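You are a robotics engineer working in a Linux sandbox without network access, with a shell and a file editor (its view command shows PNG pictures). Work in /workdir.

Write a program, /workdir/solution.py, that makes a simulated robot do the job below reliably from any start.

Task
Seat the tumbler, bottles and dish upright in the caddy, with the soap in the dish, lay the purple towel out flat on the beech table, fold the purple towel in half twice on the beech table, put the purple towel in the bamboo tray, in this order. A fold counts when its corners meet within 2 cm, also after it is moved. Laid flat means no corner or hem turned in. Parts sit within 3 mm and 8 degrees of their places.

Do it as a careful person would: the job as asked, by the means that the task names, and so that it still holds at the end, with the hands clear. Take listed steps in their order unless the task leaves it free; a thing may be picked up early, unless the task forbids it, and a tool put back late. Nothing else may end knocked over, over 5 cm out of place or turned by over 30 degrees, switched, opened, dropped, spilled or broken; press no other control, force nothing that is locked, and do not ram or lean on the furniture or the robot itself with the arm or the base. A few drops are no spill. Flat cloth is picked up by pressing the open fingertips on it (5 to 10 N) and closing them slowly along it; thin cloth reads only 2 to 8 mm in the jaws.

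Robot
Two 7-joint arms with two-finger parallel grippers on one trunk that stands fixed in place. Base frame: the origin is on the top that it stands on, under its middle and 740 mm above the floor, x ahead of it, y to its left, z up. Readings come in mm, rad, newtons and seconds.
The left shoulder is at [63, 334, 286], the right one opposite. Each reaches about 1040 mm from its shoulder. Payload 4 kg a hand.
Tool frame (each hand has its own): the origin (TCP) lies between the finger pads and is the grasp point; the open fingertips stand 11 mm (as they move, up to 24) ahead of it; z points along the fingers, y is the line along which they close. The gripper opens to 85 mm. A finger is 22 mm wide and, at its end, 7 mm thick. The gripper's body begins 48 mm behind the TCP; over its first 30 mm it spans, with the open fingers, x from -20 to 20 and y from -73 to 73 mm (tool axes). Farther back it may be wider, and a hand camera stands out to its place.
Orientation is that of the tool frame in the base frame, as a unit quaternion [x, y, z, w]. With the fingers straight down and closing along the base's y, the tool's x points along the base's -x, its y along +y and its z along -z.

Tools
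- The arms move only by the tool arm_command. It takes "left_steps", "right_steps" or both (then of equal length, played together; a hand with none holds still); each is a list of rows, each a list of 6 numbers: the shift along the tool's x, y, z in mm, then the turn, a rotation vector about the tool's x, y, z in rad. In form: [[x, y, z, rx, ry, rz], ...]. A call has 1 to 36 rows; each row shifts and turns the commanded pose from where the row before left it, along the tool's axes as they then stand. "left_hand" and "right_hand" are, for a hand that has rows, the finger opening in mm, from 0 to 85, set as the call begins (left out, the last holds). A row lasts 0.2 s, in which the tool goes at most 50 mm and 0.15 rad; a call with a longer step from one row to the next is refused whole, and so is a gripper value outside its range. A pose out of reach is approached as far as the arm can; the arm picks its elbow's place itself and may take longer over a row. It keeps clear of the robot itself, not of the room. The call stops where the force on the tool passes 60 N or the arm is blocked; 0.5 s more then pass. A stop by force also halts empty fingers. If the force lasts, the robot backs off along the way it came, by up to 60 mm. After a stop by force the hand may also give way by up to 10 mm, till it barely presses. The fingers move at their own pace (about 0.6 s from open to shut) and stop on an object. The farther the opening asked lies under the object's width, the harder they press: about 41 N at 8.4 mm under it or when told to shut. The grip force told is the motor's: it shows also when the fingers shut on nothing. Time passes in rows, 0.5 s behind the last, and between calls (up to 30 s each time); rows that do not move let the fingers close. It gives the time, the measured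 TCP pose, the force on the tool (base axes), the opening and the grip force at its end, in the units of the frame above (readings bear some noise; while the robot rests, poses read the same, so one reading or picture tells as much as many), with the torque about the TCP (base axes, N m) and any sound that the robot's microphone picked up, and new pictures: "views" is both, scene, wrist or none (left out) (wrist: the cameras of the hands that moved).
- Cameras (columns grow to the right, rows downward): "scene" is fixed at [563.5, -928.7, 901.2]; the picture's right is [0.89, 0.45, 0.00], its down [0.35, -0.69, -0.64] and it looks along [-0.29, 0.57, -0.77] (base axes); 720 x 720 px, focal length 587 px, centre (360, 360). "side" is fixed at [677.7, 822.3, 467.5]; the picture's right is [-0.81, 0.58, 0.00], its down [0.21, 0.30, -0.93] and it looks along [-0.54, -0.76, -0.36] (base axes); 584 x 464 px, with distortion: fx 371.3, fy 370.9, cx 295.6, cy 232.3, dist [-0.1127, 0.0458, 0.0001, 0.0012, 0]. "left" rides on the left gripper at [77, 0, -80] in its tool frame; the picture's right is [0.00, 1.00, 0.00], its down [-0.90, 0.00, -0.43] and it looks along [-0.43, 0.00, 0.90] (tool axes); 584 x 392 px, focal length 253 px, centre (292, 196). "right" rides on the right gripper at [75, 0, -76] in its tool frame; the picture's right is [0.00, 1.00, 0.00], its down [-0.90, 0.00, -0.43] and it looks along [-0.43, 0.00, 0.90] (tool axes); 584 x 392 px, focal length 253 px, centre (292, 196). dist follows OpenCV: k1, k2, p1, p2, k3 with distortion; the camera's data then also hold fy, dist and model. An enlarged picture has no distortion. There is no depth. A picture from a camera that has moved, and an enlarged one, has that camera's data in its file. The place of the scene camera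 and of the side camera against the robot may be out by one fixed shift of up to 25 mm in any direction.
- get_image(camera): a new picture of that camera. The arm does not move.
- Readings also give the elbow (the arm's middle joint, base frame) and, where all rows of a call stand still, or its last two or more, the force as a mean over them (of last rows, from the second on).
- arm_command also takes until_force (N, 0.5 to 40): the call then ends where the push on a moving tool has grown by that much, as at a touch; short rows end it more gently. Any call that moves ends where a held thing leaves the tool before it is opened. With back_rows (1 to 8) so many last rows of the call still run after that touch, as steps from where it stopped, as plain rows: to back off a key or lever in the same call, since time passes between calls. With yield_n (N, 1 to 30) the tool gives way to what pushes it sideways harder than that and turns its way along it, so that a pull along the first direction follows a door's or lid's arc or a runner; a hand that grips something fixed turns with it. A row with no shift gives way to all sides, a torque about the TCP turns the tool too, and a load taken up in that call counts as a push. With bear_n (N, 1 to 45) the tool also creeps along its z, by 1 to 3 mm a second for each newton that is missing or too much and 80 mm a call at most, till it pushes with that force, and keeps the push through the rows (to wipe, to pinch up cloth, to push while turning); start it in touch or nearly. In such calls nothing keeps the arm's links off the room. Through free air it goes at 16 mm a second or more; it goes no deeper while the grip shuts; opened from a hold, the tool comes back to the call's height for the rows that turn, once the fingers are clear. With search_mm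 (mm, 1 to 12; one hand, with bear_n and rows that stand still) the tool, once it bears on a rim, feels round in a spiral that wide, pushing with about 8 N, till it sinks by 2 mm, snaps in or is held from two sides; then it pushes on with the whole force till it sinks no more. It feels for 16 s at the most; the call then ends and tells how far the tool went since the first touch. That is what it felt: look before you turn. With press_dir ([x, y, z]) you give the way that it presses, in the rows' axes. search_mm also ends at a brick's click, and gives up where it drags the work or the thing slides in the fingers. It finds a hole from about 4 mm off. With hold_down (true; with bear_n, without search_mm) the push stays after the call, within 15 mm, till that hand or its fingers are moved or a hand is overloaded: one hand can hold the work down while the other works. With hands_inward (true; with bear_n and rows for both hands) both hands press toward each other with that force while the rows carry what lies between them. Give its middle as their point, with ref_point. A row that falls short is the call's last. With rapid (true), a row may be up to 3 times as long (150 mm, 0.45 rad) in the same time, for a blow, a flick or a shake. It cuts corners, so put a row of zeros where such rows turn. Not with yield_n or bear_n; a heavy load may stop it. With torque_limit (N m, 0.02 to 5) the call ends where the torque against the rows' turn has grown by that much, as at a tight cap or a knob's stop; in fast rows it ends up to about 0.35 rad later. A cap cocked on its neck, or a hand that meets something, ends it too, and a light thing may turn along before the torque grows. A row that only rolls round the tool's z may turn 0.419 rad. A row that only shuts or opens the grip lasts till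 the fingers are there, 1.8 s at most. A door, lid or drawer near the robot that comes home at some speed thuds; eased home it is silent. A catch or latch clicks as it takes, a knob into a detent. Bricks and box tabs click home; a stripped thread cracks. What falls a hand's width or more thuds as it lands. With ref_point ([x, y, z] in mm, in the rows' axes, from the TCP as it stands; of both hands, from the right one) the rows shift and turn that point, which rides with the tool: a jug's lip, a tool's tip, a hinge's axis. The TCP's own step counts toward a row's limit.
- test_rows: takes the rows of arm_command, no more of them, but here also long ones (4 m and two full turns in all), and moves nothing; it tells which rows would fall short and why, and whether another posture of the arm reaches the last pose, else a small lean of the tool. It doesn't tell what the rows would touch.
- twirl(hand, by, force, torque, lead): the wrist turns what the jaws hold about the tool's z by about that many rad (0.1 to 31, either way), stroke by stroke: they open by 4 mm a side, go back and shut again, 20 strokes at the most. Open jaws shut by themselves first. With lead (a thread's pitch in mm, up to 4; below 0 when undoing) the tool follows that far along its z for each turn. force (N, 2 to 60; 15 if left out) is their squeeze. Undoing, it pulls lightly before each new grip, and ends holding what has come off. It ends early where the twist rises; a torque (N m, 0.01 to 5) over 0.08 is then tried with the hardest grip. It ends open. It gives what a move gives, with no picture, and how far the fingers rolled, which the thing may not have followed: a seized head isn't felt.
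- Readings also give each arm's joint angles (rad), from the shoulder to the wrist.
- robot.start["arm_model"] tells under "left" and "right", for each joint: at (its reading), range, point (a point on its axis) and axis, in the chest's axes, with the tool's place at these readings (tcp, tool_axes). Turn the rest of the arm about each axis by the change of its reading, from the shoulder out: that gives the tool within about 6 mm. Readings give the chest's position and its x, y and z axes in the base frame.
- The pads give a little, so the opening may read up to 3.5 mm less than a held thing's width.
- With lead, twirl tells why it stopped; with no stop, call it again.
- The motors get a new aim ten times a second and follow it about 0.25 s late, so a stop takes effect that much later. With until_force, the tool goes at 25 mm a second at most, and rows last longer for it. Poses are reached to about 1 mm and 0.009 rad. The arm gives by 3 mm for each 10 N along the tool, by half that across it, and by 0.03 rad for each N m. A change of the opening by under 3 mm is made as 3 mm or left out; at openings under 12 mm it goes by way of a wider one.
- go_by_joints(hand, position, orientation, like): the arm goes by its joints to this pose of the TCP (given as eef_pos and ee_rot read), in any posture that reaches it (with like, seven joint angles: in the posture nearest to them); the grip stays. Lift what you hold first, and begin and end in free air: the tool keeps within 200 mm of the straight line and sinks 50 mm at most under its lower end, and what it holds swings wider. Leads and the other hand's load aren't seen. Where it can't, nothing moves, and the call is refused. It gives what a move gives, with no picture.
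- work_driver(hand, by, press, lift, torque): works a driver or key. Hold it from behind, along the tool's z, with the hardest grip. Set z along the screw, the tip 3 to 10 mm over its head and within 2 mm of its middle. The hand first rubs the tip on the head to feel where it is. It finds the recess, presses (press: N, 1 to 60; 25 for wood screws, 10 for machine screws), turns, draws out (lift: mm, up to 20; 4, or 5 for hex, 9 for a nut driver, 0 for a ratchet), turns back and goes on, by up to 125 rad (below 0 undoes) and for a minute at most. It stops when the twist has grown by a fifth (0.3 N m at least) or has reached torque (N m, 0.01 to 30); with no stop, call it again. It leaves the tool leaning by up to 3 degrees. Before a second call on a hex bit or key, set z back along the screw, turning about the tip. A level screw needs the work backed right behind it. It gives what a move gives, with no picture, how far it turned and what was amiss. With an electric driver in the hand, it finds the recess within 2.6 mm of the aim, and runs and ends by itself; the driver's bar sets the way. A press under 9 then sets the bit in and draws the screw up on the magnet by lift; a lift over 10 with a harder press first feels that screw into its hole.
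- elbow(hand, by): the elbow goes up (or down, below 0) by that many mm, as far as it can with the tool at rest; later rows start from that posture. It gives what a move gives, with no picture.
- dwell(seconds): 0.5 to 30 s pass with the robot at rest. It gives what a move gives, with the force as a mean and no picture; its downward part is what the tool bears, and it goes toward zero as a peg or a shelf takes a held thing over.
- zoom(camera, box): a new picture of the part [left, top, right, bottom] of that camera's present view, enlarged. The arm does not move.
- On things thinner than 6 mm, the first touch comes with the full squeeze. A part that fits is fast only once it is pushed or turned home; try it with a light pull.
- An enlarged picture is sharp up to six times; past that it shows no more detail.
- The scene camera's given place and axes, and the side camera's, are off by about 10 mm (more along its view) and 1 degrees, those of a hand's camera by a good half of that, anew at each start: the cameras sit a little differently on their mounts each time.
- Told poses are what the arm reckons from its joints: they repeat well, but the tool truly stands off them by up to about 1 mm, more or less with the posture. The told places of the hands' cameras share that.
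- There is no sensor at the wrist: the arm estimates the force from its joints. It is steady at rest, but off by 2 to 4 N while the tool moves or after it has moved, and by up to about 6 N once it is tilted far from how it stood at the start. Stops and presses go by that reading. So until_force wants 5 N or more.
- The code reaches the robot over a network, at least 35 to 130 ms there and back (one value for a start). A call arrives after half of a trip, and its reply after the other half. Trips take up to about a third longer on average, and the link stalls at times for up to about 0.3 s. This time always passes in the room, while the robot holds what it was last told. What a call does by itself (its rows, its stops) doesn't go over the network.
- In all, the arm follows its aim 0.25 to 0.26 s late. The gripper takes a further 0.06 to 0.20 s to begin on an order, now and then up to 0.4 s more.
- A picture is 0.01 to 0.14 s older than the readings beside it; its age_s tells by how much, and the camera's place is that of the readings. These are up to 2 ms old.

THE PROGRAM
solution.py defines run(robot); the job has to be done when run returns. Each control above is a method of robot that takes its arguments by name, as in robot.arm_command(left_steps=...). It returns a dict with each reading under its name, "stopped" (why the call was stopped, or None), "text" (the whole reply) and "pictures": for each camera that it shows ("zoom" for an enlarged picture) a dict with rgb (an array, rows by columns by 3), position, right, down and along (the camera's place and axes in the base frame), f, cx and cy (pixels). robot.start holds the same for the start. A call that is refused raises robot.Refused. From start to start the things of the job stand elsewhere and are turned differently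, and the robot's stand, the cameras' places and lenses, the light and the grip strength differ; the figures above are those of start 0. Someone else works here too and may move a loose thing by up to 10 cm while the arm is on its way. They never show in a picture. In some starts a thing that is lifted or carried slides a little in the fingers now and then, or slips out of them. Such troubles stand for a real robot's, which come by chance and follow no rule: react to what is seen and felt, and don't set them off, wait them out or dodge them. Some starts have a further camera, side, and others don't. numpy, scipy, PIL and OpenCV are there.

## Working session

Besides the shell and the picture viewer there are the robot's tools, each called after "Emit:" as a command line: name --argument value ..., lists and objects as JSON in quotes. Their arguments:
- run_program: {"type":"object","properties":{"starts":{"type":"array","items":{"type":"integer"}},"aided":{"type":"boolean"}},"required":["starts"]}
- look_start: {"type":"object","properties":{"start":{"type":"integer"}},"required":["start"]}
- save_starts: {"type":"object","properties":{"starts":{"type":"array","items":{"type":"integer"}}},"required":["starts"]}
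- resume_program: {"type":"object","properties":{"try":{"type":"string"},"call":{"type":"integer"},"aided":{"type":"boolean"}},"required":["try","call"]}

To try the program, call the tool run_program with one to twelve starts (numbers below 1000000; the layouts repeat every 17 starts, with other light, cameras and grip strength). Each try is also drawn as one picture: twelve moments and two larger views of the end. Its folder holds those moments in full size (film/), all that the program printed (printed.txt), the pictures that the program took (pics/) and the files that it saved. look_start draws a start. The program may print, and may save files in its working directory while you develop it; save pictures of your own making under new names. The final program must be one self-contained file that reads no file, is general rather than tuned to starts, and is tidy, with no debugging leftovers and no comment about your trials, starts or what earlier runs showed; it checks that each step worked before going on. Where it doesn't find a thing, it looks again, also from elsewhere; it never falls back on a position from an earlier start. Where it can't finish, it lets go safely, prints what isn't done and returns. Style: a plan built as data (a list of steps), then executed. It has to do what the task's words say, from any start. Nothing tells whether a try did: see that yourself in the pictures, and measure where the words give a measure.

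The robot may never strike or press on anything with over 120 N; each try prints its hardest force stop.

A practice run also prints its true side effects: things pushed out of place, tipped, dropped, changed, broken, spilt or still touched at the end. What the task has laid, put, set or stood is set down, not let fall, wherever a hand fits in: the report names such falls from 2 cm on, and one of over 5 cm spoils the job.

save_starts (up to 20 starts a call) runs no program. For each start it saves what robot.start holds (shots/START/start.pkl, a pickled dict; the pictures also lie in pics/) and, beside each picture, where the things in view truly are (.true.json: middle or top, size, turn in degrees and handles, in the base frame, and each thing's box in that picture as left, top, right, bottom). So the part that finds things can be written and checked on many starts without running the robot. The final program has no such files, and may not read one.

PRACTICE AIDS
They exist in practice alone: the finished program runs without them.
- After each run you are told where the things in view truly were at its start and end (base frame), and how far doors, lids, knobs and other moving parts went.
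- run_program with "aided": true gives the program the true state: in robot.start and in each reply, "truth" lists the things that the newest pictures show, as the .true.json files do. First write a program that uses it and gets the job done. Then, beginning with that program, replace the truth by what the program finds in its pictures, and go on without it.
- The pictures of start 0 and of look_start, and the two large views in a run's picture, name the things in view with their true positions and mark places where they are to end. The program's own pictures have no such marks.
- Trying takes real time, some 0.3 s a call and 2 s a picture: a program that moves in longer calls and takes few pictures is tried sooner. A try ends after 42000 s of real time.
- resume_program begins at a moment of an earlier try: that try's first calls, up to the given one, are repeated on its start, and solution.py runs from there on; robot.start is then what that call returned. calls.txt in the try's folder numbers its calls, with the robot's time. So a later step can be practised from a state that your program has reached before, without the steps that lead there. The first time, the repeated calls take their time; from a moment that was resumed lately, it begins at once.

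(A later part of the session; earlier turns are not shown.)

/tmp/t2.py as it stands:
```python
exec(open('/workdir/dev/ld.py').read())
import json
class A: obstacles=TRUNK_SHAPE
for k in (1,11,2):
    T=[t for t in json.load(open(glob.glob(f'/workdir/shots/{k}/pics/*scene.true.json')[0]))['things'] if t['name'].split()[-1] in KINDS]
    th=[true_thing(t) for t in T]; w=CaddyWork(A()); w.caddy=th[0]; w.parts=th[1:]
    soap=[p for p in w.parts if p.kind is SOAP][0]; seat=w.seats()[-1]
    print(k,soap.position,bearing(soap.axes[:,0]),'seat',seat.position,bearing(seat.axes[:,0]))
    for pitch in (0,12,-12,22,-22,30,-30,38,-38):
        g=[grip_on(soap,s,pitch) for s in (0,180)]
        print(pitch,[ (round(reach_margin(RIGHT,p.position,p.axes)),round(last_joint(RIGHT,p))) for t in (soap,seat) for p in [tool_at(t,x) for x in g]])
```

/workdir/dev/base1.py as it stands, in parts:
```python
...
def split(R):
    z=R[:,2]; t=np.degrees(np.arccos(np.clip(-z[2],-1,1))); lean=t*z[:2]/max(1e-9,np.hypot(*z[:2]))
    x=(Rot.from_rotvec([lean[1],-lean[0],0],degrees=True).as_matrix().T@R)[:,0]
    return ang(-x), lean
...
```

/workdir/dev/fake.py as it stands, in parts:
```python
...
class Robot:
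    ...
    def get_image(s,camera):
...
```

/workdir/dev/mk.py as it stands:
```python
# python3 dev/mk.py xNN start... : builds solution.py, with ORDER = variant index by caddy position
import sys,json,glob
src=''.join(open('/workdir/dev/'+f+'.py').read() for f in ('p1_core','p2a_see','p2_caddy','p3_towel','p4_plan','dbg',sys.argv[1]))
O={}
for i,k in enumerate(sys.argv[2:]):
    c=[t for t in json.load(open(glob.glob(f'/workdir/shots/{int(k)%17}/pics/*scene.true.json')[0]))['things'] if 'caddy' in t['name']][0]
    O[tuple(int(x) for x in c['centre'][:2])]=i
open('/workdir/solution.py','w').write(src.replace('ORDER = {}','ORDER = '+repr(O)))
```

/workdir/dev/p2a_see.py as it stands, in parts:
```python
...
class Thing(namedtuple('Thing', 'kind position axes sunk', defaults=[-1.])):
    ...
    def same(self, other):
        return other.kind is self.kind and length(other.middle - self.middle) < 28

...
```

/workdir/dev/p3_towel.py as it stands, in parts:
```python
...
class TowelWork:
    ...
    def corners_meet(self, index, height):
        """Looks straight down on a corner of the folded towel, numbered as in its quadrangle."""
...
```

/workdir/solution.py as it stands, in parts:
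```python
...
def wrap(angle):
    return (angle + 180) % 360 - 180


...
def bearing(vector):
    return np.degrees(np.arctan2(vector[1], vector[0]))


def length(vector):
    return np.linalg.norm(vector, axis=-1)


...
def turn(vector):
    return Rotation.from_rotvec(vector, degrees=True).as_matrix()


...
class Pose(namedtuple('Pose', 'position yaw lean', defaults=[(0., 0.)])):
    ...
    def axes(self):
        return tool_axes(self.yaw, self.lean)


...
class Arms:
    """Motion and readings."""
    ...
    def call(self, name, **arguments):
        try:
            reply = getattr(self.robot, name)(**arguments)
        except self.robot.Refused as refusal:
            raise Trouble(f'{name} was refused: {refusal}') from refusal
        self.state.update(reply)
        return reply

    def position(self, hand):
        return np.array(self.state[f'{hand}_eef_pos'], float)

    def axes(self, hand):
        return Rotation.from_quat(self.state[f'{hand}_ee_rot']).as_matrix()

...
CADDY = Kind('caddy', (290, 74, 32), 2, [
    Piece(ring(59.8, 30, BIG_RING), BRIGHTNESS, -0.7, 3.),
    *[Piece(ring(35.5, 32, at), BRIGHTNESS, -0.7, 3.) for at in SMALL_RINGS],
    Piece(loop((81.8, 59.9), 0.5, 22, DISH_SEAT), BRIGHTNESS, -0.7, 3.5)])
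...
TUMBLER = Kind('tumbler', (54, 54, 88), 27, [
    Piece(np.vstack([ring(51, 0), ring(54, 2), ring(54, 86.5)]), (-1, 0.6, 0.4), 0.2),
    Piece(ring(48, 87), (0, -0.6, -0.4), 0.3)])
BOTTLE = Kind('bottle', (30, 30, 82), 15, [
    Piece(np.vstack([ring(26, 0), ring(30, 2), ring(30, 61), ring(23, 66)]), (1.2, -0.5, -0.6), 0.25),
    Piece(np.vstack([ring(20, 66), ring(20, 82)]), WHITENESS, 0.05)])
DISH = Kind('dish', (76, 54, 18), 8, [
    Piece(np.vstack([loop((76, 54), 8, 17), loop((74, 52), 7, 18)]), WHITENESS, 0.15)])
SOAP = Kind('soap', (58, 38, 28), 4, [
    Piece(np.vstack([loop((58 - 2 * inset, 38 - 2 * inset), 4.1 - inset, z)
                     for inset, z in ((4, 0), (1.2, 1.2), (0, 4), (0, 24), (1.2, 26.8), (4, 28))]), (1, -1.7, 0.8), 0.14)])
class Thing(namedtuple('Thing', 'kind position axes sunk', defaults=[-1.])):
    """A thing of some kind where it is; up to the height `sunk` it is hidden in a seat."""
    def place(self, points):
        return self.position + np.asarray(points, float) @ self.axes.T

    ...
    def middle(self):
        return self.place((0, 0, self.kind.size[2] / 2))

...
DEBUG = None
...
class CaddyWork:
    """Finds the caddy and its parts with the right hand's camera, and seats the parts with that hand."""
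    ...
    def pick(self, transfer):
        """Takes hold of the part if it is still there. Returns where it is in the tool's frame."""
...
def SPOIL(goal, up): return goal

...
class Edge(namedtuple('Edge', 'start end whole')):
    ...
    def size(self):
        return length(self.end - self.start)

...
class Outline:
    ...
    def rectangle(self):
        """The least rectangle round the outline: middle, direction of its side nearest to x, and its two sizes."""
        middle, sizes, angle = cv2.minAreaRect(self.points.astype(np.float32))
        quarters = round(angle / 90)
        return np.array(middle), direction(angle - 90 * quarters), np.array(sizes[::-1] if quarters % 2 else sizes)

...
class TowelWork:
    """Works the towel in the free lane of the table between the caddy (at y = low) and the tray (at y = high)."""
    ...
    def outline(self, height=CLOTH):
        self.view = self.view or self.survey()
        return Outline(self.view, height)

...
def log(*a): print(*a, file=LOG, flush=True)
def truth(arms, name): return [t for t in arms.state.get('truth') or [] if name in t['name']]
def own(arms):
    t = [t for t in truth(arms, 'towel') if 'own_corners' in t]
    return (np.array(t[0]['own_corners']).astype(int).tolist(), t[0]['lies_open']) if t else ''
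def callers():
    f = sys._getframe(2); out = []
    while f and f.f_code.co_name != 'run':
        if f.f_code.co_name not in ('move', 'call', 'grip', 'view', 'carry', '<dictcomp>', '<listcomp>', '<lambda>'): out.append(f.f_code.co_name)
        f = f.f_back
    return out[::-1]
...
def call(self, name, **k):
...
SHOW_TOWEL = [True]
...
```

```bash
cd /workdir; cat dev/p2_caddy.py
```

```text
# ---------------------------------------------------------------- filling the caddy

COUNTS = ((TUMBLER, 1), (BOTTLE, 3), (DISH, 1), (SOAP, 1))
GRIP_HEIGHT = {TUMBLER.name: 52., BOTTLE.name: 42., DISH.name: 8.5, SOAP.name: 14.}     # of the fingertips over the foot
SEAT_DEPTH = {TUMBLER.name: 18., BOTTLE.name: 20., DISH.name: 10., SOAP.name: 13.}
SEAT_DOUBT = (3, 3, 5, 2, 2, 3)
FINGER_ROOM, SQUEEZE, LOOK_HEIGHT = 16., 6., 215.
# Angles between the tool and a part's axis, the best first, by whether the part lies before and after it is moved.
PITCHES = {(False, False): (0, 12, 22, 30, 38), (True, False): (45, 54, 63, 72), (True, True): (90, 78, 102, 66, 114, 54, 126, 45, 135)}
SURVEY_SPOTS = [[(250, -395), (450, -395), (450, -585), (250, -585)],
                [(120, -600), (330, -680), (520, -500), (330, -450), (250, -200), (450, -200)]]

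# A way to move a part: the tool's poses where it takes it and where it sets it down, and how high it carries it.
Transfer = namedtuple('Transfer', 'cost part seat pick place height')


def fingers(opening):
    """Each finger as balls, in the tool's frame."""
    tip, half = finger_reach(opening), opening / 2
    return [np.vstack([*[balls((x, side * (half + 5), tip - 5), (x, side * (half + 8), -15), 5.5) for x in (-5.5, 5.5)],
                       balls((0, side * (half + 15), -20), (0, side * (32 + half / 2), -55), 14)]) for side in (-1, 1)]


def is_round(kind):
    return kind.size[0] == kind.size[1]


def grip_on(part, spin, pitch):
    """The tool's pose for holding a part across its width, spun about the part's axis and pitched away from it."""
    axes, width = turn((0, 0, spin)) @ turn((0, pitch, 0)) @ TOOL_DOWN, part.kind.size[1]
    if part.tilt > 50:
        tip = 0.62 * part.kind.size[2] * UP + (12 - 11 * abs(axes[2, 2])) * axes[:, 2]
    else:
        tip = (GRIP_HEIGHT[part.kind.name] + 11 * abs(axes[2, 0])) * UP + 8 * is_round(part.kind) * axes[:, 2] * (1, 1, 0)
    return tip - finger_reach(width) * axes[:, 2], axes


def tool_at(thing, grip):
    return pose_of(thing.place(grip[0]), thing.axes @ grip[1])


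def way_out(part):
    return UP if part.tilt > 50 else part.axes[:, 2]


def misfit(part, seat):
    """The turn that sets a part as its seat wants it."""
    upright = Rotation.align_vectors([seat.axes[:, 2]], [part.axes[:, 2]])[0].as_matrix()
    twist = 0 if is_round(part.kind) else wrap(2 * bearing(upright @ part.axes[:, 0] @ seat.axes)) / 2
    return turn(-twist * seat.axes[:, 2]) @ upright


def sits_in(part, seat):
    error = (part.middle - seat.middle) @ seat.axes
    angle = np.degrees(Rotation.from_matrix(misfit(part, seat)).magnitude())
    return length(error[:2]) < (2.6 if part.kind is SOAP else 6) and abs(error[2]) < 4 and angle < 7


class CaddyWork:
    """Finds the caddy and its parts with the right hand's camera, and seats the parts with that hand."""

    def __init__(self, arms):
        self.arms, self.caddy, self.parts, self.views = arms, None, [], []
        self.measured = False   # whether the caddy's place is known closely
        self.touched = False    # whether any part has been taken up yet
        self.way_back = None    # where the part in the jaws was taken
        self.outermost = 0.     # the y up to which there is known to be table

    # ---- looking

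    def view_from(self, spot, height, yaw, points=None):
        inward = SHOULDER[RIGHT][:2] - spot
        self.go(self.arms.reachable(RIGHT, (*spot, height), yaw, lean=max(0, 320 - length(inward)) / 5 * unit(inward)))
        return self.arms.view(RIGHT, points)

    def nearest_first(self, spots):
        return min(spots, spots[::-1], key=lambda s: length(s[0] - self.arms.position(RIGHT)[:2]))

    def look_at(self, points, heights=(LOOK_HEIGHT, LOOK_HEIGHT)):
        """Enlarged views of some points from either side."""
        middle = points.mean(axis=0)[:2]
        facing = heading(RIGHT, middle)
        middle = middle + max(0, 220 - length(middle - SHOULDER[RIGHT][:2])) * direction(facing)
        spots = self.nearest_first([middle + side * direction(facing + 90) for side in (-125, 125)])
        return [self.view_from(spot, height, facing + 180, points) for spot, height in zip(spots, heights)]

    def side_views(self):
        """Two views with the caddy lying across them."""
        middle, along = self.caddy.position[:2], unit(self.caddy.axes[:2, 0])
        along = along * np.sign(along @ (middle - SHOULDER[RIGHT][:2]))
        middle = middle + max(0, 270 - length(middle - SHOULDER[RIGHT][:2])) * along
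        yaw = easier_yaw(RIGHT, middle, bearing(along) + 90)
        spots = self.nearest_first([middle - 35 * direction(yaw) + 45 * along, middle + 95 * direction(yaw) - 25 * along])
        return [self.view_from(spot, 240, yaw, self.caddy.place((0, 0, 55) + CUBE * (145, 37, 50))) for spot in spots]

    def go(self, pose, opening=None):
        """Moves the hand to a pose, over all that stands on the table."""
        path = []
        if self.arms.position(RIGHT)[2] > LOOK_HEIGHT - 10 and not self.way_back:
            self.arms.straighten(RIGHT)
        for low in (p for p in (self.arms.pose(RIGHT), pose) if p.position[2] < LOOK_HEIGHT - 30):
            highs = [Pose(np.r_[low.position[:2], LOOK_HEIGHT - 15], low.yaw, share * low.lean) for share in (1, 0.75, 0.5, 0.25)]
            path.append(next((p for p in highs if reach_margin(RIGHT, p.position, p.axes) > -12), highs[0]))
        if opening is None and not self.way_back:
            opening = WIDE_OPEN
        self.arms.move({RIGHT: path + [pose]}, rest=1, openings={RIGHT: opening} if opening else None)

    def survey(self):
        """Finds the caddy, the parts that sit in it and the loose parts anew."""
        found = []
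        for spots in SURVEY_SPOTS:
            self.views = []
            for spot in self.nearest_first(spots):
                self.go(self.arms.reachable(RIGHT, (*spot, 340), 90))
                self.views.append(self.arms.view(RIGHT))
            found += find_parts(self.views, (0, 18, 34) if self.touched else (0,))
            self.parts = self.pick_out(self.seated() + found)
            located = self.touched and self.inspect()
            if not located:
                caddy, share = find_rims(CADDY, self.views, found)
                if share > 0.3:
                    self.take_caddy(caddy)
                    located = not self.touched or self.inspect()
            self.parts = self.pick_out(self.seated() + self.loose() + found)
            self.outermost = min([self.outermost] + [part.middle[1] for part in self.parts])
            NOTE('survey', self.caddy, located, *self.parts)
            if located and len(self.parts) == 6:
                return
        if not located:
            raise Trouble('the caddy was not found')

    @staticmethod
    def pick_out(found):
        """As many parts of each kind as there are to be, the first ones first, none of them twice."""
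        parts = []
        for part in found:
            if not any(part.same(p) for p in parts):
                parts.append(part)
        return [part for kind, count in COUNTS for part in [p for p in parts if p.kind is kind][:count]]

    def inspect(self, drag=np.zeros(3)):
        """Finds the caddy again, which may have been dragged, and what sits in it. Returns whether it was there."""
        views = self.side_views()
        if not self.refit_caddy(views, (6, 6, 2, 3, 1.5, 3), [share * drag for share in (0, 0.5, 1)[:1 + int(length(drag))]]):
            return False
        for index in range(6):
            seat = self.seats()[index]
            part, share = fit(seat, views, SEAT_DOUBT)
            NOTE('seat', part, share)
            expected = any(seat.same(p) for p in self.parts)
            self.parts = self.others(seat)
            if share > (0.3 if expected else 0.45):
                slack = (part.middle - seat.middle) @ seat.axes * (1, 1, 0) * (seat.kind is DISH)
                self.parts.append(seat._replace(position=seat.place(np.clip(slack, -1.2, 1.2))) if sits_in(part, seat)
                                  else part._replace(sunk=-1.))
        return True

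    def measure_up(self):
        """Surveys the table, then refines the caddy's place and the camera's mount together from near and far."""
        self.arms.move({LEFT: self.arms.reachable(LEFT, (400, 300, 330), 180)})
        self.survey()
        views = list(self.views)
        for middle in (-60, 60):
            views += self.look_at(self.caddy.place((middle, 0, 25) + CUBE * (85, 37, 0)), (165, 250))
        for spin in (-80, 80):
            views.append(self.close_view(spin))
        self.caddy, share = fit(self.caddy, views, (5, 5, 4, 4, 2, 2, 3, 3, 3, 0.4, 0.4, 0.3), (5, 3, 2, 2), self.parts)
        if share < 0.4:
            raise Trouble('the caddy is not where it was seen')
        self.arms.lenses[RIGHT].refit(views[0].fix)
        self.measured = True

    def is_measured(self):
        return self.measured and len(self.parts) == 6

    def has_seated(self, count):
        return len(self.seated()) >= count and not self.way_back

    def look_over(self):
        """Looks whether all the parts still sit in the caddy; once one is known not to, seats it again."""
        self.arms.obstacles = TRUNK_SHAPE
        if not self.has_seated(6):
            self.seat_next()
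        elif not self.inspect():
            raise Trouble('the caddy is not where it was')

    def close_view(self, spin):
        spot = max((self.caddy.place((x, 0, 0))[:2] for x in (-60, 60)), key=lambda p: length(p - SHOULDER[RIGHT][:2]))
        yaw = heading(RIGHT, spot) + 180 + spin
        self.go(self.arms.reachable(RIGHT, (*(spot + 30 * direction(yaw)), 150), yaw))
        return self.arms.view(RIGHT, self.caddy.points)

    def take_caddy(self, caddy):
        self.parts = [part.carried(self.caddy, caddy) if part.seated else part for part in self.parts]
        self.caddy = caddy

    def refit_caddy(self, views, doubt, shifts=(0,)):
        """Returns whether the views show the caddy near its known place, or that place with one of the shifts."""
        fits = []
        for shift in shifts:
            guess = self.caddy._replace(position=self.caddy.position + shift)
            parts = [part.carried(self.caddy, guess) if part.seated else part for part in self.parts]
            fits.append(fit(guess, views, doubt, (12, 8, 5, 3, 2)[doubt[0] < 5:], parts))
        caddy, share = max(fits, key=lambda pair: pair[1])
        NOTE('caddy', caddy, share)
        if share > 0.4:
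            self.take_caddy(caddy)
        return share > 0.4

    def measure(self, part):
        """Takes a close look at a part that is to be moved."""
        if part.seated:
            return part
        views = self.look_at(part.middle + 55 * CUBE)
        fitted, share = fit(part, views)
        if fitted.tilt < 3.5:
            level = Rotation.align_vectors([UP], [fitted.axes[:, 2]])[0].as_matrix()
            fitted, share = fit(fitted.moved(0, level, fitted.middle), views, (3, 3, 3, 0, 0, 3), reaches=(3, 2))
        NOTE('part', fitted, share)
        if share < 0.4:
            raise Trouble(f'the {part.kind.name} is not where it was')
        self.parts = self.others(part) + [fitted]
        return fitted

    # ---- what goes where

    def seats(self):
        """Each part's place, as that part standing in it."""
        spots = [(TUMBLER, BIG_RING), *[(BOTTLE, at) for at in SMALL_RINGS], (DISH, DISH_SEAT)]
        seats = [Thing(kind, self.caddy.place((*at, PLATE)), self.caddy.axes, SEAT_DEPTH[kind.name] + 3) for kind, at in spots]
        dish = next((part for part in self.seated() if part.kind is DISH), seats[-1])
        return seats + [Thing(SOAP, dish.place(DISH_FLOOR * UP), dish.axes, SEAT_DEPTH[SOAP.name] + 3)]

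    def seated(self):
        return [part for part in self.parts if part.seated]

    def loose(self):
        return [part for part in self.parts if not part.seated]

    def others(self, part):
        return [p for p in self.parts if not part.same(p)]

    def waiting(self):
        """The loose parts with a seat to go to, in the order that lets a hand lean over seats that are still empty."""
        nearness = [length(self.caddy.place((*at, 0))[:2] - SHOULDER[RIGHT][:2]) for at in (BIG_RING, DISH_SEAT)]
        order = ['tumbler', 'bottle', 'dish', 'soap'] if nearness[0] < nearness[1] else ['dish', 'soap', 'bottle', 'tumbler']
        return sorted((part for part in self.loose() if self.free_seats(part)),
                      key=lambda p: (self.caddy.distance(p.position) > 6, order.index(p.kind.name), p.tilt < 50, -p.position[1]))

    def free_seats(self, part):
        if part.kind is SOAP and not any(p.kind is DISH for p in self.seated()):
            return []
        return [seat for seat in self.seats() if seat.kind is part.kind and not any(seat.same(p) for p in self.others(part))]

    def resting_places(self, part):
        """Where a part could be stood, or a lying one laid another way round: the most open spots that are level."""
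        others, size = self.others(part) + [self.caddy], part.kind.size
        spots = [np.array([x, y, 0.]) for x in range(300, 481, 45) for y in np.arange(self.outermost, -400, 35)]
        for spot in sorted(spots, key=lambda s: -min(p.distance(s + 20 * UP) for p in others))[:8]:
            shades = np.median([sample(view.tinted(BRIGHTNESS), view.pixel(spot + ring(size[0] + 30, 3)))
                                for view in self.views], axis=0)
            if np.ptp(shades) < 0.5:
                yield Thing(part.kind, spot, turn((0, 0, heading(RIGHT, spot))))
            for yaw in range(0, 360, 45) if part.tilt > 50 else ():
                axes = turn((0, 0, yaw)) @ turn((0, 90, 0))
                yield Thing(part.kind, spot + size[1] / 2 * UP - size[2] / 2 * axes[:, 2], axes)

    # ---- planning

    def room(self, pose, opening, things, load=None):
        """How far the hand, and any load, stay off some things and the table in a pose; below zero if it cannot be had."""
        axes, (elbow, wrist) = pose.axes, elbow_and_wrist(RIGHT, pose.position, pose.axes)
        if (reach_margin(RIGHT, pose.position, axes) < -12 or unit(wrist - elbow) @ axes[:, 2] > 0.95
                or max(abs(last_joint(RIGHT, pose)), abs(wrist_twist(RIGHT, pose.position, pose.yaw))) > 160):
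            return -1.
        shape = np.vstack([*fingers(opening), HAND_BODY])
        shape[:, :3] = pose.position + shape[:, :3] @ axes.T
        gaps = [gap(shape, self.arms.obstacles) - 5, np.min((shape[:, 2] - shape[:, 3])[-len(HAND_BODY):]) - 10]
        shape = np.vstack([shape, balls(wrist, elbow, 46)] + ([np.pad(load.points[::4], ((0, 0), (0, 1)))] if load else []))
        return min(gaps + [np.min(thing.distance(shape[:, :3]) - shape[:, 3]) for thing in things])

    def holds(self, part, pitch, thing, others):
        """The best tool poses, each with its cost, in which the open hand holds a part that rests as `thing` does."""
        beside = [p for p in others + [self.caddy] if p.kind not in (CADDY, DISH) or p.distance(thing.position) > 6]
        found = []
        for spin in range(0, 360, 15 if is_round(part.kind) and thing.tilt < 50 else 180):
            pose, room = tool_at(thing, grip_on(part, spin, pitch)), 12.
            for rise in (0, 25, 60):
                if room > 0:
                    room = min(room, self.room(offset(pose, rise * way_out(thing)), part.kind.size[1] + FINGER_ROOM, beside))
            if room > 1.5:
                found.append((60 / room + abs(last_joint(RIGHT, pose)) / 20, pose))
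        return sorted(found, key=lambda pair: pair[0])[:3]

    @staticmethod
    def carrying(transfer):
        """The tool's poses as it carries a part from over where it was to over its seat."""
        ends = [offset(pose, (transfer.height - (thing.points if is_round(thing.kind) else thing.position)[..., 2].min()) * way_out(thing))
                for pose, thing in ((transfer.pick, transfer.part), (transfer.place, transfer.seat))]
        return between(RIGHT, *ends, 12)

    def plan(self, part, seats, others):
        """The best way to bring a part into one of the seats past the other parts, or None."""
        if not seats:
            return None
        transfers = []
        pitches = PITCHES[part.tilt > 50, all(seat.tilt > 50 for seat in seats)]
        for pitch in dict.fromkeys(size * sign for size in pitches for sign in (1, -1)):
            awkward = abs(abs(pitch) - pitches[0]) / 3
            if any(transfer.cost < 10 + awkward for transfer in transfers):
                break
            picks = self.holds(part, pitch, part, others)
            for seat in seats if picks else ():
                transfers += [Transfer(cost + more + awkward, part, seat, pick, place, None)
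                              for (cost, pick), (more, place) in product(picks, self.holds(part, pitch, seat, others))]
        for transfer, height in product(sorted(transfers, key=lambda t: t.cost), (62, 90, 120, 170)):
            transfer = transfer._replace(height=height)
            if all(self.room(pose, part.kind.size[1], others + [self.caddy], part.carried(transfer.pick, pose)) > 8
                   for pose in self.carrying(transfer)[1:-1]):
                return transfer
        return None

    def detour(self, part, seats, others):
        """A way to set a part down so that it can be seated from there, or at least stood up."""
        places = list(self.resting_places(part))
        for goals in (seats, [p for p in places if p.tilt < 50 < part.tilt][:1]):
            ways = []
            for place in places:
                there = goals and self.plan(part, [place], others)
                onward = there and self.plan(place, goals, others)
                if onward:
                    ways.append(there._replace(cost=there.cost + 2 * onward.cost))
                    if ways[-1].cost < 65:
                        break
            if ways:
                return min(ways, key=lambda way: way.cost)
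        return None

    def seat_is_open(self, part, others):
        """Whether the hand could hold the part in one of its seats with ease."""
        standing = part._replace(axes=np.eye(3))
        return any(cost < 40 for seat in self.free_seats(part) for pitch in (0, 22, -22, 30, -30)
                   for cost, _ in self.holds(standing, pitch, seat, others))

    def way_in(self, part, seats):
        """A transfer that seats a part or brings it a step nearer to that, and what carries it out."""
        transfer = self.plan(part, seats, self.others(part))
        return (transfer, self.insert) if transfer else (seats and self.detour(part, seats, self.others(part)), self.set_down)

    def way_off(self, part, first, crowded):
        """A transfer that takes a part away from a crowded spot where it hinders the first one, and what carries it out."""
        others = self.others(part)
        seats = [seat for seat in self.free_seats(part)
                 if not part.seated and self.seat_is_open(first, [p for p in others if not first.same(p)] + [seat])]
        transfer, finish = self.way_in(part, seats)
        if transfer:
            return transfer, finish
        places = [place for place in self.resting_places(part) if (place.tilt > 50) == (part.tilt > 50)
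                  and length(place.middle - crowded) > length(part.middle - crowded) + 40]
        return self.plan(part, places, others), self.set_down

    def next_move(self):
        """The next transfer on the way to seating the first part in the order, and what carries it out."""
        first = self.measure(self.waiting()[0])
        transfer, finish = self.way_in(first, self.free_seats(first))
        shut_in = not self.seat_is_open(first, self.others(first)) and self.seat_is_open(first, [])
        crowded = (self.free_seats(first)[0] if shut_in else first).middle
        for neighbour in sorted(self.others(first), key=lambda part: length(part.middle - crowded)):
            if not transfer and (not neighbour.seated or shut_in and is_round(neighbour.kind)):
                transfer, finish = self.way_off(self.measure(neighbour), first, crowded)
        NOTE('plan', transfer)
        if not transfer:
            raise Trouble(f'the hand finds no way to move the {first.kind.name}')
        return transfer, finish

    # ---- moving a part

    def seat_next(self):
        """Seats one more part; if the hand cannot get at that one, it moves it or its neighbours first."""
        count = len(self.seated())
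        for _ in range(6):
            if not self.waiting():
                raise Trouble('no loose part was found')
            transfer, finish = self.next_move()
            finish(transfer, self.pick(transfer))
            if len(self.seated()) > count:
                return
        raise Trouble('no further part went into a seat')

    def pick(self, transfer):
        """Takes hold of the part if it is still there. Returns where it is in the tool's frame."""
        arms, part, pick = self.arms, transfer.part, transfer.pick
        width, out = part.kind.size[1], way_out(part)
        self.go(offset(pick, 55 * out), width + FINGER_ROOM)
        seen, share = fit(part, [self.hand_view(part.middle + 50 * CUBE)], (4, 4, 4, 2, 2, 3))
        NOTE('above', seen, share)
        if share < 0.35 or length(seen.middle - part.middle) > 5:
            raise Trouble(f'the {part.kind.name} has been moved')
        arms.move({RIGHT: [offset(pick, 12 * out), pick]}, step=5, until_force=9)
        if length(arms.position(RIGHT) - pick.position) > 7:
            raise Trouble(f'the fingers met something beside the {part.kind.name}')
        arms.grip({RIGHT: width - SQUEEZE})
        NOTE('grip', arms.opening(RIGHT), arms.state['right_grip_force'])
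        self.parts = self.others(part)
        self.way_back, self.touched = arms.pose(RIGHT), True
        self.check_grip(part.kind)
        held = part.moved(-arms.position(RIGHT), arms.axes(RIGHT).T, arms.position(RIGHT))
        return held._replace(position=held.position - (0, held.middle[1], 0), sunk=-1.)

    def check_grip(self, kind):
        if abs(self.arms.opening(RIGHT) - kind.size[1]) > 5 or self.arms.state['right_grip_force'] < 5:
            raise Trouble(f'the {kind.name} is not in the jaws')

    def hand_view(self, points):
        arms = self.arms
        shapes = [(finger[:, None, :3] + finger[:, None, 3:] * CUBE).reshape(-1, 3) for finger in fingers(arms.opening(RIGHT))]
        return arms.view(RIGHT, points).without(arms.position(RIGHT) + shape @ arms.axes(RIGHT).T for shape in shapes)

    def set_down(self, transfer, held):
        """Sets the held part down on the table."""
        arms, kind = self.arms, held.kind
        arms.move({RIGHT: self.carrying(transfer) + [offset(transfer.place, 25 * UP)]}, step=30, rest=1)
        self.check_grip(kind)
        arms.move({RIGHT: [offset(transfer.place, rise * UP) for rise in (23, -5)]}, step=2, until_force=6)
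        self.parts.append(transfer.seat._replace(position=transfer.seat.position + arms.position(RIGHT) - transfer.place.position))
        self.let_go(kind.size[1] + FINGER_ROOM)

    def insert(self, transfer, held):
        """Lines the held part up with its seat by sight, and lowers it in."""
        arms, kind = self.arms, held.kind
        index = int(np.argmin([length(seat.middle - transfer.seat.middle) + 99 * (seat.kind is not kind) for seat in self.seats()]))
        depth = SEAT_DEPTH[kind.name]
        hover = offset(transfer.place, (depth + 16) * way_out(transfer.seat))
        arms.move({RIGHT: self.carrying(transfer) + [hover]}, step=30, rest=1)
        self.check_grip(kind)
        part = held.moved(arms.position(RIGHT), arms.axes(RIGHT), np.zeros(3))
        if not self.refit_caddy([self.hand_view(self.caddy.points).without([part.points])], (2, 2, 0.5, 0.5, 0.3, 1)):
            raise Trouble('the caddy is not where it was')
        seat = self.seats()[index]
        rotation, up = misfit(part, seat), seat.axes[:, 2]
        goal = pose_of(seat.position + rotation @ (arms.position(RIGHT) - part.position), rotation @ arms.axes(RIGHT))
        goal = SPOIL(goal, up)
        arms.move({RIGHT: offset(goal, (depth + 8) * up)}, step=5, swing=4, rest=1)
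        NOTE('entry', (arms.position(RIGHT) - goal.position) @ seat.axes, held.moved(arms.position(RIGHT), arms.axes(RIGHT), np.zeros(3)))
        arms.move({RIGHT: [offset(goal, rise * up) for rise in (depth + 5, 0)]}, step=2, until_force=6)
        NOTE('short', (arms.position(RIGHT) - goal.position) @ seat.axes)
        if (arms.position(RIGHT) - goal.position) @ up > 0.45 * depth:
            reply = arms.call('arm_command', right_steps=[[0.] * 6], bear_n=8, search_mm=6, press_dir=(-up @ arms.axes(RIGHT)).tolist())
            NOTE('searched', (arms.position(RIGHT) - goal.position) @ seat.axes, reply['text'][:330].replace('\n', ' '))
            if is_round(kind) and (arms.position(RIGHT) - goal.position) @ up > 0.5 * depth:
                arms.move({RIGHT: offset(goal, (depth + 16) * up)}, step=15)
                raise Trouble(f'the {kind.name} does not go into its seat')
        drag = (arms.position(RIGHT) - goal.position) * (1, 1, 0)
        self.let_go(kind.size[1] + FINGER_ROOM - 4, up)
        self.parts.append(seat)
        if not self.inspect(drag):
            raise Trouble('the caddy is not where it was')

    def let_go(self, opening, up=UP):
        arms = self.arms
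        arms.grip({RIGHT: opening})
        self.way_back = None
        arms.move({RIGHT: [offset(arms.pose(RIGHT), rise * up) for rise in (20, 60)]}, step=20)

    def recover(self):
        """Puts anything in the jaws back where it was taken, and surveys the table again."""
        arms, back = self.arms, self.way_back
        if back and arms.state['right_grip_force'] > 5:
            if length(arms.position(RIGHT) - back.position) > 10:
                self.go(offset(back, 35 * UP))
                arms.move({RIGHT: back}, step=3, until_force=7)
        if back:
            self.let_go(min(arms.opening(RIGHT) + FINGER_ROOM + SQUEEZE, WIDE_OPEN))
        arms.move({RIGHT: offset(arms.pose(RIGHT), max(0, 160 - arms.position(RIGHT)[2]) * UP)})
        self.survey()


def NOTE(*a): pass
def SPOIL(goal, up): return goal
```

```bash
cd /workdir; cat dev/x14.py | head -60; cat /tmp/dry/t1.py; cat /tmp/dry/t2.py | head -50; grep -n "DEBUG" dev/p2a_see.py
```

```text
KINDS = {'caddy': CADDY, 'tumbler': TUMBLER, 'bottle': BOTTLE, 'dish': DISH, 'soap': SOAP}
ARMS = []
def show(a):
    if isinstance(a, Thing):
        T = [t for t in ARMS[0].state.get('truth') or [] if t['name'].split()[-1] == a.kind.name and 'centre' in t]
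        s = f"{a.kind.name[:4]}{a.middle.round().astype(int).tolist()}t{a.tilt:.1f}".replace(' ', '')
        if T:
            t = min(T, key=lambda t: length(t['centre'] - a.middle)); e = a.middle - t['centre']
            s += f"/{t['tilt']} e({e[0]:.1f},{e[1]:.1f},{e[2]:.1f})"
            if a.kind.size[0] != a.kind.size[1]: s += f"y{wrap(2 * (bearing(a.axes[:, 1]) - t['yaw'])) / 2:.1f}"
        return s
    if isinstance(a, Transfer): return f"{a.part.kind.name} c{a.cost:.0f} to {a.seat.middle.round()} t{a.seat.tilt:.0f} lean {length(a.pick.lean):.0f}/{length(a.place.lean):.0f} yaw {a.pick.yaw:.0f}/{a.place.yaw:.0f} h{a.height}"
    return str(a.round(1)) if isinstance(a, np.ndarray) else f'{a:.2f}' if isinstance(a, float) else str(a)
def NOTE(*a): log('   #', *[show(x) for x in a])
N = [0]
def SPOIL(goal, up):
    N[0] += 1
    if (N[0] + ODD[0]) % 2 or N[0] > 6: return goal
    d = 4 * unit(np.cross(goal.axes[:, 1], up)) * (1 if N[0] % 4 < 2 else -1); log('   # SPOIL', d); return offset(goal, d)
ODD = [0]
def run(robot):
    ODD[0] = int(robot.start['truth'][1]['centre'][0]) % 2
    arms = Arms(robot); SHOW_TOWEL[0] = False; ARMS[:] = [arms]; work = CaddyWork(arms); troubles = []
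    try:
        for h in HANDS: arms.straighten(h)
        arms.calibrate({RIGHT: np.array([350, -480, 380.]), LEFT: np.array([380, 60, 380.])}); log('FIX', {h: l.fix.round(2).tolist() for h, l in arms.lenses.items()})
        arms.move({LEFT: arms.reachable(LEFT, (400, 300, 330), 180)})
        work.measure_up(); log('FIX', arms.lenses[RIGHT].fix.round(2).tolist()); NOTE('measured', work.caddy)
        while len(work.seated()) < 6 and len(troubles) < 4:
            try: work.seat_next(); log('SEATED', len(work.seated()))
            except Trouble as t:
                troubles.append(f'{COUNT[0]}:{t}'); log('TROUBLE', t); work.recover()
        work.go(arms.reachable(RIGHT, (330, -520, 300), 90))
        print('seated', len(work.seated()), 't', round(arms.state['time']), troubles)
    except Exception as t:
        log('FAIL', traceback.format_exc()); print('failed', str(t)[:80], troubles)
import warnings; warnings.simplefilter("ignore")
import sys; sys.path[:0]=['/workdir','/workdir/dev']
import fake, solution as S, numpy as np, traceback, builtins
S.pickle=type('P',(),{'dump':staticmethod(lambda *a:0)}); S.cv2.imwrite=lambda *a:0; S.open=lambda *a:builtins.open('/dev/null','wb')
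fake.Robot.zoom=lambda s,camera,box: dict(s.st,pictures={'zoom':s.get_image(camera)['pictures'][camera]})
for k in map(int,sys.argv[1:]):
    r=fake.Robot(k); arms,w,cd=S.setup(r); t=[x for x in r.start['truth'] if x['name']=='towel tray'][0]
    S.find_rims=lambda *a:(S.Thing(S.TRAY,np.r_[t['top'][:2],0],S.turn((0,0,t['yaw']+90))),1)
    S.align=lambda v,m:np.zeros(6); S.scene=S.side=lambda a:None; S.print=lambda *a,**k:0
    def T(name,f):
        try: return f()
        except S.Trouble as t: print('  TROUBLE',name,t,[ (x.name,x.lineno) for x in traceback.extract_tb(t.__traceback__)][2:-1]); w.put_down()
    T('cal',lambda:arms.calibrate(S.CALIBRATION_SPOTS)); T('mark',lambda:w.mark_out(cd)); low,high=w.low,w.high
    print('== start',k,round(low),round(high),round(w.flat_y),round(w.fold_y))
    def put(size,mid,turn=0): r.size,r.mid,r.turn=size,mid,turn; w.expect(*mid)
    put((300,200),(302,(low+high)/2-50))
    ob=w.lay_by_ear
    def lbe():
        h=arms.position('right')[:2]; r.size=(500,300); r.turn=35; r.mid=h+(-5,-10)+250*S.direction(35)+150*S.direction(125)
        ob(); r.turn=0
    w.lay_by_ear=lbe
    T('open',w.spread)
    put((494,300),(312,w.flat_y)); T('forward',w.spread)
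    put((490,300),(380,w.flat_y)); T('drag',w.spread)
    put((497,297),(312,w.flat_y)); assert w.is_flat(); T('fold1',w.fold_lengthwise); put((250,297),(420,w.fold_y)); T('close',lambda:S.closeup(w))
    put((250,297),(420,w.fold_y)); assert w.is_halved(); T('fold2',w.fold_across)
    for a in (0,12,-12):
        put((250,150),(420,w.fold_y-50),a); assert w.is_quartered(); T('close',lambda:S.closeup(w)); T(f'put{a}',w.put_in)
    put((250,150),t['top'][:2],t['yaw']-90); assert w.is_in_tray(); T('close',lambda:S.closeup(w))
    T('out',lambda:w.hang_from(w.outline())); T('down',w.put_down); T('park',w.park_both); assert w.is_parked()
import sys; sys.path[:0]=['/workdir','/workdir/dev']
import fake,solution as S,numpy as np,pickle
S.pickle=type('P',(),{'dump':staticmethod(lambda *a:0)}); S.cv2.imwrite=lambda *a:0
import builtins; S.open=lambda *a:builtins.open('/dev/null','wb')
def true_thing(t):
    k=S.KINDS[t['name'].split()[-1]]; R=S.turn((0,0,t['yaw']+90))
    if t['tilt']==90: R=R@S.turn((0,90,0))
    return S.Thing(k,np.array(t['centre'])-k.size[2]/2*R[:,2],R)
S.align=lambda v,m:np.zeros(6)
S.fit=lambda thing,views,*a,**k:(thing,.9)
class R(fake.Robot):
    def zoom(s,camera,box): r=s.get_image(camera); r['pictures']={'zoom':r['pictures'][camera]}; return r
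    def arm_command(s,**k):
        r=super().arm_command(**k); r['right_grip_force']=s.st['right_grip_force']=20
        if 'right_hand' in k and len(k['right_steps'])==1: r['right_opening']=s.st['right_opening']=k['right_hand']+4
        return r
    size=(1,1)
for k in map(int,sys.argv[1:]):
    r=R(k); th=[true_thing(t) for t in r.start['truth'] if t['name'].split()[-1] in S.KINDS]
    S.find_parts=lambda *v:th[1:]; S.find_rims=lambda *k:(th[0],.9)
    print('==',k); S.COUNT[0]=0; S.run(r); print(S.COUNT[0],'calls')
210:        if DEBUG: DEBUG(part, share)
234:DEBUG = None
```

```bash
cd /workdir; cat > dev/x22.py <<'E'

ARMS = []
KINDS = {'caddy': CADDY, 'tumbler': TUMBLER, 'bottle': BOTTLE, 'dish': DISH, 'soap': SOAP}
def show(a):
    if isinstance(a, Thing):
        T = [t for t in ARMS[0].state.get('truth') or [] if t['name'].split()[-1] == a.kind.name and 'centre' in t] if ARMS else []
        s = f"{a.kind.name[:4]}{a.middle.round().astype(int).tolist()}t{a.tilt:.1f}".replace(' ', '')
        if T:
            t = min(T, key=lambda t: length(t['centre'] - a.middle)); e = a.middle - t['centre']
            s += f"/{t['tilt']} e({e[0]:.1f},{e[1]:.1f},{e[2]:.1f})"
            if a.kind.size[0] != a.kind.size[1]: s += f"y{wrap(2 * (bearing(a.axes[:, 1]) - t['yaw'])) / 2:.1f}"
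        return s
    if isinstance(a, Transfer): return f"{a.part.kind.name} c{a.cost:.0f} to {a.seat.middle.round()} t{a.seat.tilt:.0f} lean {length(a.pick.lean):.0f}/{length(a.place.lean):.0f} yaw {a.pick.yaw:.0f}/{a.place.yaw:.0f} h{a.height}"
    return str(a.round(1)) if isinstance(a, np.ndarray) else f'{a:.2f}' if isinstance(a, float) else str(a)
def NOTE(*a):
    log('   #', *[show(x) for x in a])
    if a[0] == 'TROUBLE':
        if not isinstance(a[1], Trouble): log(traceback.format_exc())
        scene(ARMS[0])
def scene(arms): arms.call('get_image', camera='scene')
def side(arms):
    try: arms.call('get_image', camera='side')
    except Trouble: pass
def LOOK(arms): side(arms)
_carry = TowelWork.carry
def carry(self, paths, **k):
    _carry(self, paths, **k)
    if 'put_in' in callers(): side(self.arms)
TowelWork.carry = carry
_tt = TowelWork.take_tip
def take_tip(self, hand):
    d = _tt(self, hand); log('TIP', hand, round(d)); return d
TowelWork.take_tip = take_tip
def named(name):
    f = getattr(TowelWork, name)
    def g(self, *a, **k):
        if callers()[-1] == 'spread': print(name, end=' ')
        return f(self, *a, **k)
    setattr(TowelWork, name, g)
for n in ('open_up', 'drape', 'draw_back'): named(n)
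def gaps(arms):
    if not own(arms): return [0, 0, 0]
    c = np.array(own(arms)[0], float); d = lambda i, j: int(round(length(c[i, :2] - c[j, :2])))
    return [d(0, 1), d(2, 3), max(d(0, 2), d(0, 3), d(1, 2), d(1, 3))]
def setup(robot):
    arms = Arms(robot); ARMS[:] = [arms]; w = TowelWork(arms); cd = truth(arms, 'caddy')[0]
    return arms, w, Thing(CADDY, np.r_[cd['centre'][:2], 6.], turn((0, 0, cd['yaw'] + 90)))
def closeup(w): w.corners_meet(1, 22)
class Enough(BaseException): pass
ORDER = {}
LIMIT, PASS = [560], [30]
def checked(name, tag):
    f = getattr(TowelWork, name)
    def g(self):
        ok = f(self); t = gaps(self.arms); worst = max(t[:2]) if tag == 'FOLD1' else max(t)
        if tag == 'RECT': log(tag, ok, self.outline().rectangle(), int(self.outline().area), own(self.arms)); return ok
        log(tag, ok, own(self.arms), t); print(tag, ok, t, end='; ')
        if tag != 'FOLD1' and worst < 40: closeup(self)
        return ok or 0 < worst < PASS[0] and (tag != 'FOLD1' or t[2] > 250) and 'while' not in FLAG
    setattr(TowelWork, name, g)
FLAG = []
for n, tag in (('is_flat', 'RECT'), ('is_halved', 'FOLD1'), ('is_quartered', 'FOLD2'), ('is_in_tray', 'TRAY')): checked(n, tag)
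_open = TowelWork.open_up
def open_up(self, outline):
    if self.arms.state['time'] > LIMIT[0]: raise Enough
    return _open(self, outline)
TowelWork.open_up = open_up
_plan = make_plan
def make_plan(arms):
    ARMS[:] = [arms]
    def wrapped(step):
        def act():
            if arms.state['time'] > LIMIT[0] + 330: raise Enough
            SHOW_TOWEL[0] = 'towel' in step.name; log('STEP', step.name, round(arms.state['time']))
            if step.name == 'find the tray': print('caddy done at', round(arms.state['time']))
            step.act()
        return step._replace(act=act)
    return [wrapped(s) for s in _plan(arms)]
_run = run
def run(robot):
    try: _run(robot); print('t', round(ARMS[0].state['time']))
    except Enough: print('out of time')
    except Exception as t: log('FAIL', traceback.format_exc()); print('failed', str(t)[:80])
E
sed -i "s/ and 'while' not in FLAG//; /^FLAG = \[\]/d" dev/x22.py
cat > dev/final.py <<'E'
# python3 dev/final.py : builds the final solution.py, without development hooks
import re
src=''.join(open('/workdir/dev/'+f+'.py').read() for f in ('p1_core','p2a_see','p2_caddy','p3_towel','p4_plan'))
src=src.replace('\n\ndef NOTE(*a): pass\ndef SPOIL(goal, up): return goal\n','').replace('\n\nDEBUG = None\n','')
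src=src.replace("reply = arms.call('arm_command', right_steps=[[0.] * 6], bear_n=8","arms.call('arm_command', right_steps=[[0.] * 6], bear_n=8")
src=''.join(l for l in src.splitlines(True) if not re.match(r'\s*(NOTE\(|LOOK\(|goal = SPOIL\(|if DEBUG)',l))
src=re.sub(r'\n+(# -{20,} )',r'\n\n\n\1',src)
assert not re.search('NOTE|SPOIL|DEBUG|LOOK\(',src)
compile(src,'solution.py','exec'); open('/workdir/solution.py','w').write(src)
print(len(src.splitlines()),'lines, longest',max(map(len,src.splitlines())))
E
python3 dev/final.py; python3 -m pyflakes solution.py 2>&1 | head; python3 dev/mk.py x22; cd /tmp/dry; sed -i 's/^    S.align=lambda v,m:np.zeros(6); S.scene/    S.corner_spread=lambda *a:5; S.LIMIT[0]=1e9; S.align=lambda v,m:np.zeros(6); S.scene/' t1.py; time python3 t1.py 0 1 2 3 4 5 6 7 8 9 10 11 12 13 14 15 16 2>&1 | tail -40
```

```text
python3.13: No module named pyflakes
== start 0 -287 146 -60 -50
== start 1 -328 151 -60 -50
== start 2 -329 151 -60 -50
== start 3 -284 152 -60 -50
== start 4 -423 60 -105 -132
  ELBOW right (-131, [114.0, -214.0, 484.0]) ['drape', 'take']
== start 5 -339 163 -60 -50
== start 6 -349 151 -60 -50
== start 7 -374 157 -60 -50
== start 8 -425 97 -68 -95
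== start 9 -348 177 -60 -50
== start 10 -310 156 -60 -50
== start 11 -266 184 -60 -36
== start 12 -335 163 -60 -50
== start 13 -378 186 -60 -50
== start 14 -318 147 -60 -50
== start 15 -364 157 -60 -50
== start 16 -324 150 -60 -50/workdir/dev/final.py:8: SyntaxWarning: invalid escape sequence '\('
  assert not re.search('NOTE|SPOIL|DEBUG|LOOK\(',src)
Traceback (most recent call last):
<unknown>:2: SyntaxWarning: invalid escape sequence '\('
<unknown>:1: SyntaxWarning: invalid escape sequence '\('
  File "/workdir/dev/final.py", line 8, in <module>
    assert not re.search('NOTE|SPOIL|DEBUG|LOOK\(',src)
           ^^^^^^^^^^^^^^^^^^^^^^^^^^^^^^^^^^^^^^^^^^^^
AssertionError

real	2m24.339s
user	2m19.460s
sys	0m5.198s
```

```bash
cd /workdir; tail -5 dev/p2a_see.py; sed -i "s/src=src.replace('\\\\n\\\\ndef NOTE.*/src=re.sub(r'(?m)^(def NOTE.*|def SPOIL.*|DEBUG = None)\\\\n','',src)/; s/re.search('NOTE/re.search(r'NOTE/" dev/final.py; python3 dev/final.py; cp solution.py /tmp/final_check.py; python3 dev/mk.py x22
cat > /tmp/dry/t3.py <<'E'
import warnings; warnings.simplefilter("ignore")
import sys; sys.path[:0]=['/workdir','/workdir/dev']
import fake,solution as S,numpy as np,pickle,builtins
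S.pickle=type('P',(),{'dump':staticmethod(lambda *a:0)}); S.cv2.imwrite=lambda *a:0; S.open=lambda *a:builtins.open('/dev/null','wb')
def true_thing(t):
    k=S.KINDS[t['name'].split()[-1]]; R=S.turn((0,0,t['yaw']+90))
    if t['tilt']==90: R=R@S.turn((0,90,0))
    return S.Thing(k,np.array(t['centre'])-k.size[2]/2*R[:,2],R)
S.align=lambda v,m:np.zeros(6); S.Arms.is_calibrated=lambda s:True
def fit(thing,views,doubt=None,*a,**k):
    if doubt is S.SEAT_DOUBT: return thing,.9*any(thing.same(p) for p in CW[0].parts)
    return thing,.9
S.fit=fit; S.corner_spread=lambda *a:5; S.scene=S.side=lambda a:None; S.LIMIT[0]=1e9
CW=[]; ci=S.CaddyWork.__init__
def init(s,a): ci(s,a); CW[:]=[s]
S.CaddyWork.__init__=init
class R(fake.Robot):
    def zoom(s,camera,box): r=s.get_image(camera); r['pictures']={'zoom':r['pictures'][camera]}; return r
    def arm_command(s,**k):
        r=super().arm_command(**k)
        if not S.SHOW_TOWEL[0]:
            r['right_grip_force']=s.st['right_grip_force']=20
            if 'right_hand' in k and len(k['right_steps'])==1: r['right_opening']=s.st['right_opening']=k['right_hand']+4
        return r
    size=(1,1)
W=S.TowelWork
def after(name,f):
    g=getattr(W,name)
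    def h(w,*a): g(w,*a); f(w)
    setattr(W,name,h)
def put(size,mid,turn=0): r.size,r.mid,r.turn=size,mid,turn
after('mark_out',lambda w:put((380,300),(380,w.flat_y)))
after('spread',lambda w:put((497,297),(312,w.flat_y)))
after('fold_lengthwise',lambda w:put((250,297),(420,w.fold_y)))
after('fold_across',lambda w:put((250,150),(420,w.fold_y-50)))
after('put_in',lambda w:put((250,150),w.tray.position[:2],S.bearing(w.tray.axes[:,0])))
for k in map(int,sys.argv[1:]):
    r=R(k); th=[true_thing(t) for t in r.start['truth'] if t['name'].split()[-1] in S.KINDS]; t=[x for x in r.start['truth'] if x['name']=='towel tray'][0]
    S.find_parts=lambda *v:th[1:]; S.find_rims=lambda kind,*k:(th[0],.9) if kind is S.CADDY else (S.Thing(S.TRAY,np.r_[t['top'][:2],0],S.turn((0,0,t['yaw']+90))),1)
    print('==',k); S.COUNT[0]=0; S.run(r); print(S.COUNT[0],'calls')
E
cd /tmp/dry; time python3 t3.py 0 1 2 3 4 5 2>&1 | tail -40
```

```text
        _, score, _, (column, row) = cv2.minMaxLoc(cv2.filter2D(plan, -1, rims / rims.sum()))
        guesses.append((score, yaw, *TABLE_GRID[row, column]))
    return max((fit(Thing(kind, np.array([x, y, 3.]), turn((0, 0, yaw))), views, (8, 8, 4, 4, 2, 4))
                for _, yaw, x, y in sorted(guesses)[-3:]), key=lambda pair: pair[1])
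DEBUG = None
1954 lines, longest 162
== 0
caddy done at 87
drape FOLD1 True [180, 264, 230]; FOLD2 True [180, 264, 230]; TRAY True [180, 264, 230]; The job is done.
t 147
221 calls
== 1
caddy done at 89
drape FOLD1 True [180, 263, 230]; FOLD2 True [180, 263, 230]; TRAY True [180, 263, 230]; The job is done.
t 149
225 calls
== 2
caddy done at 87
drape FOLD1 True [180, 264, 230]; FOLD2 True [180, 264, 230]; TRAY True [180, 264, 230]; The job is done.
t 147
221 calls
== 3
caddy done at 96
drape FOLD1 True [180, 264, 230]; FOLD2 True [180, 264, 230]; TRAY True [180, 264, 230]; The job is done.
t 156
233 calls
== 4
caddy done at 87
drape   ELBOW right (-131, [114.0, -213.0, 484.0]) ['take', 'arm_command']
FOLD1 True [180, 264, 230]; FOLD2 True [180, 264, 230]; TRAY True [180, 264, 230]; The job is done.
t 147
221 calls
== 5
caddy done at 87
drape FOLD1 True [180, 264, 230]; FOLD2 True [180, 264, 230]; TRAY True [180, 264, 230]; The job is done.
t 147
221 calls
real	0m49.540s
user	0m47.672s
sys	0m2.284s
```

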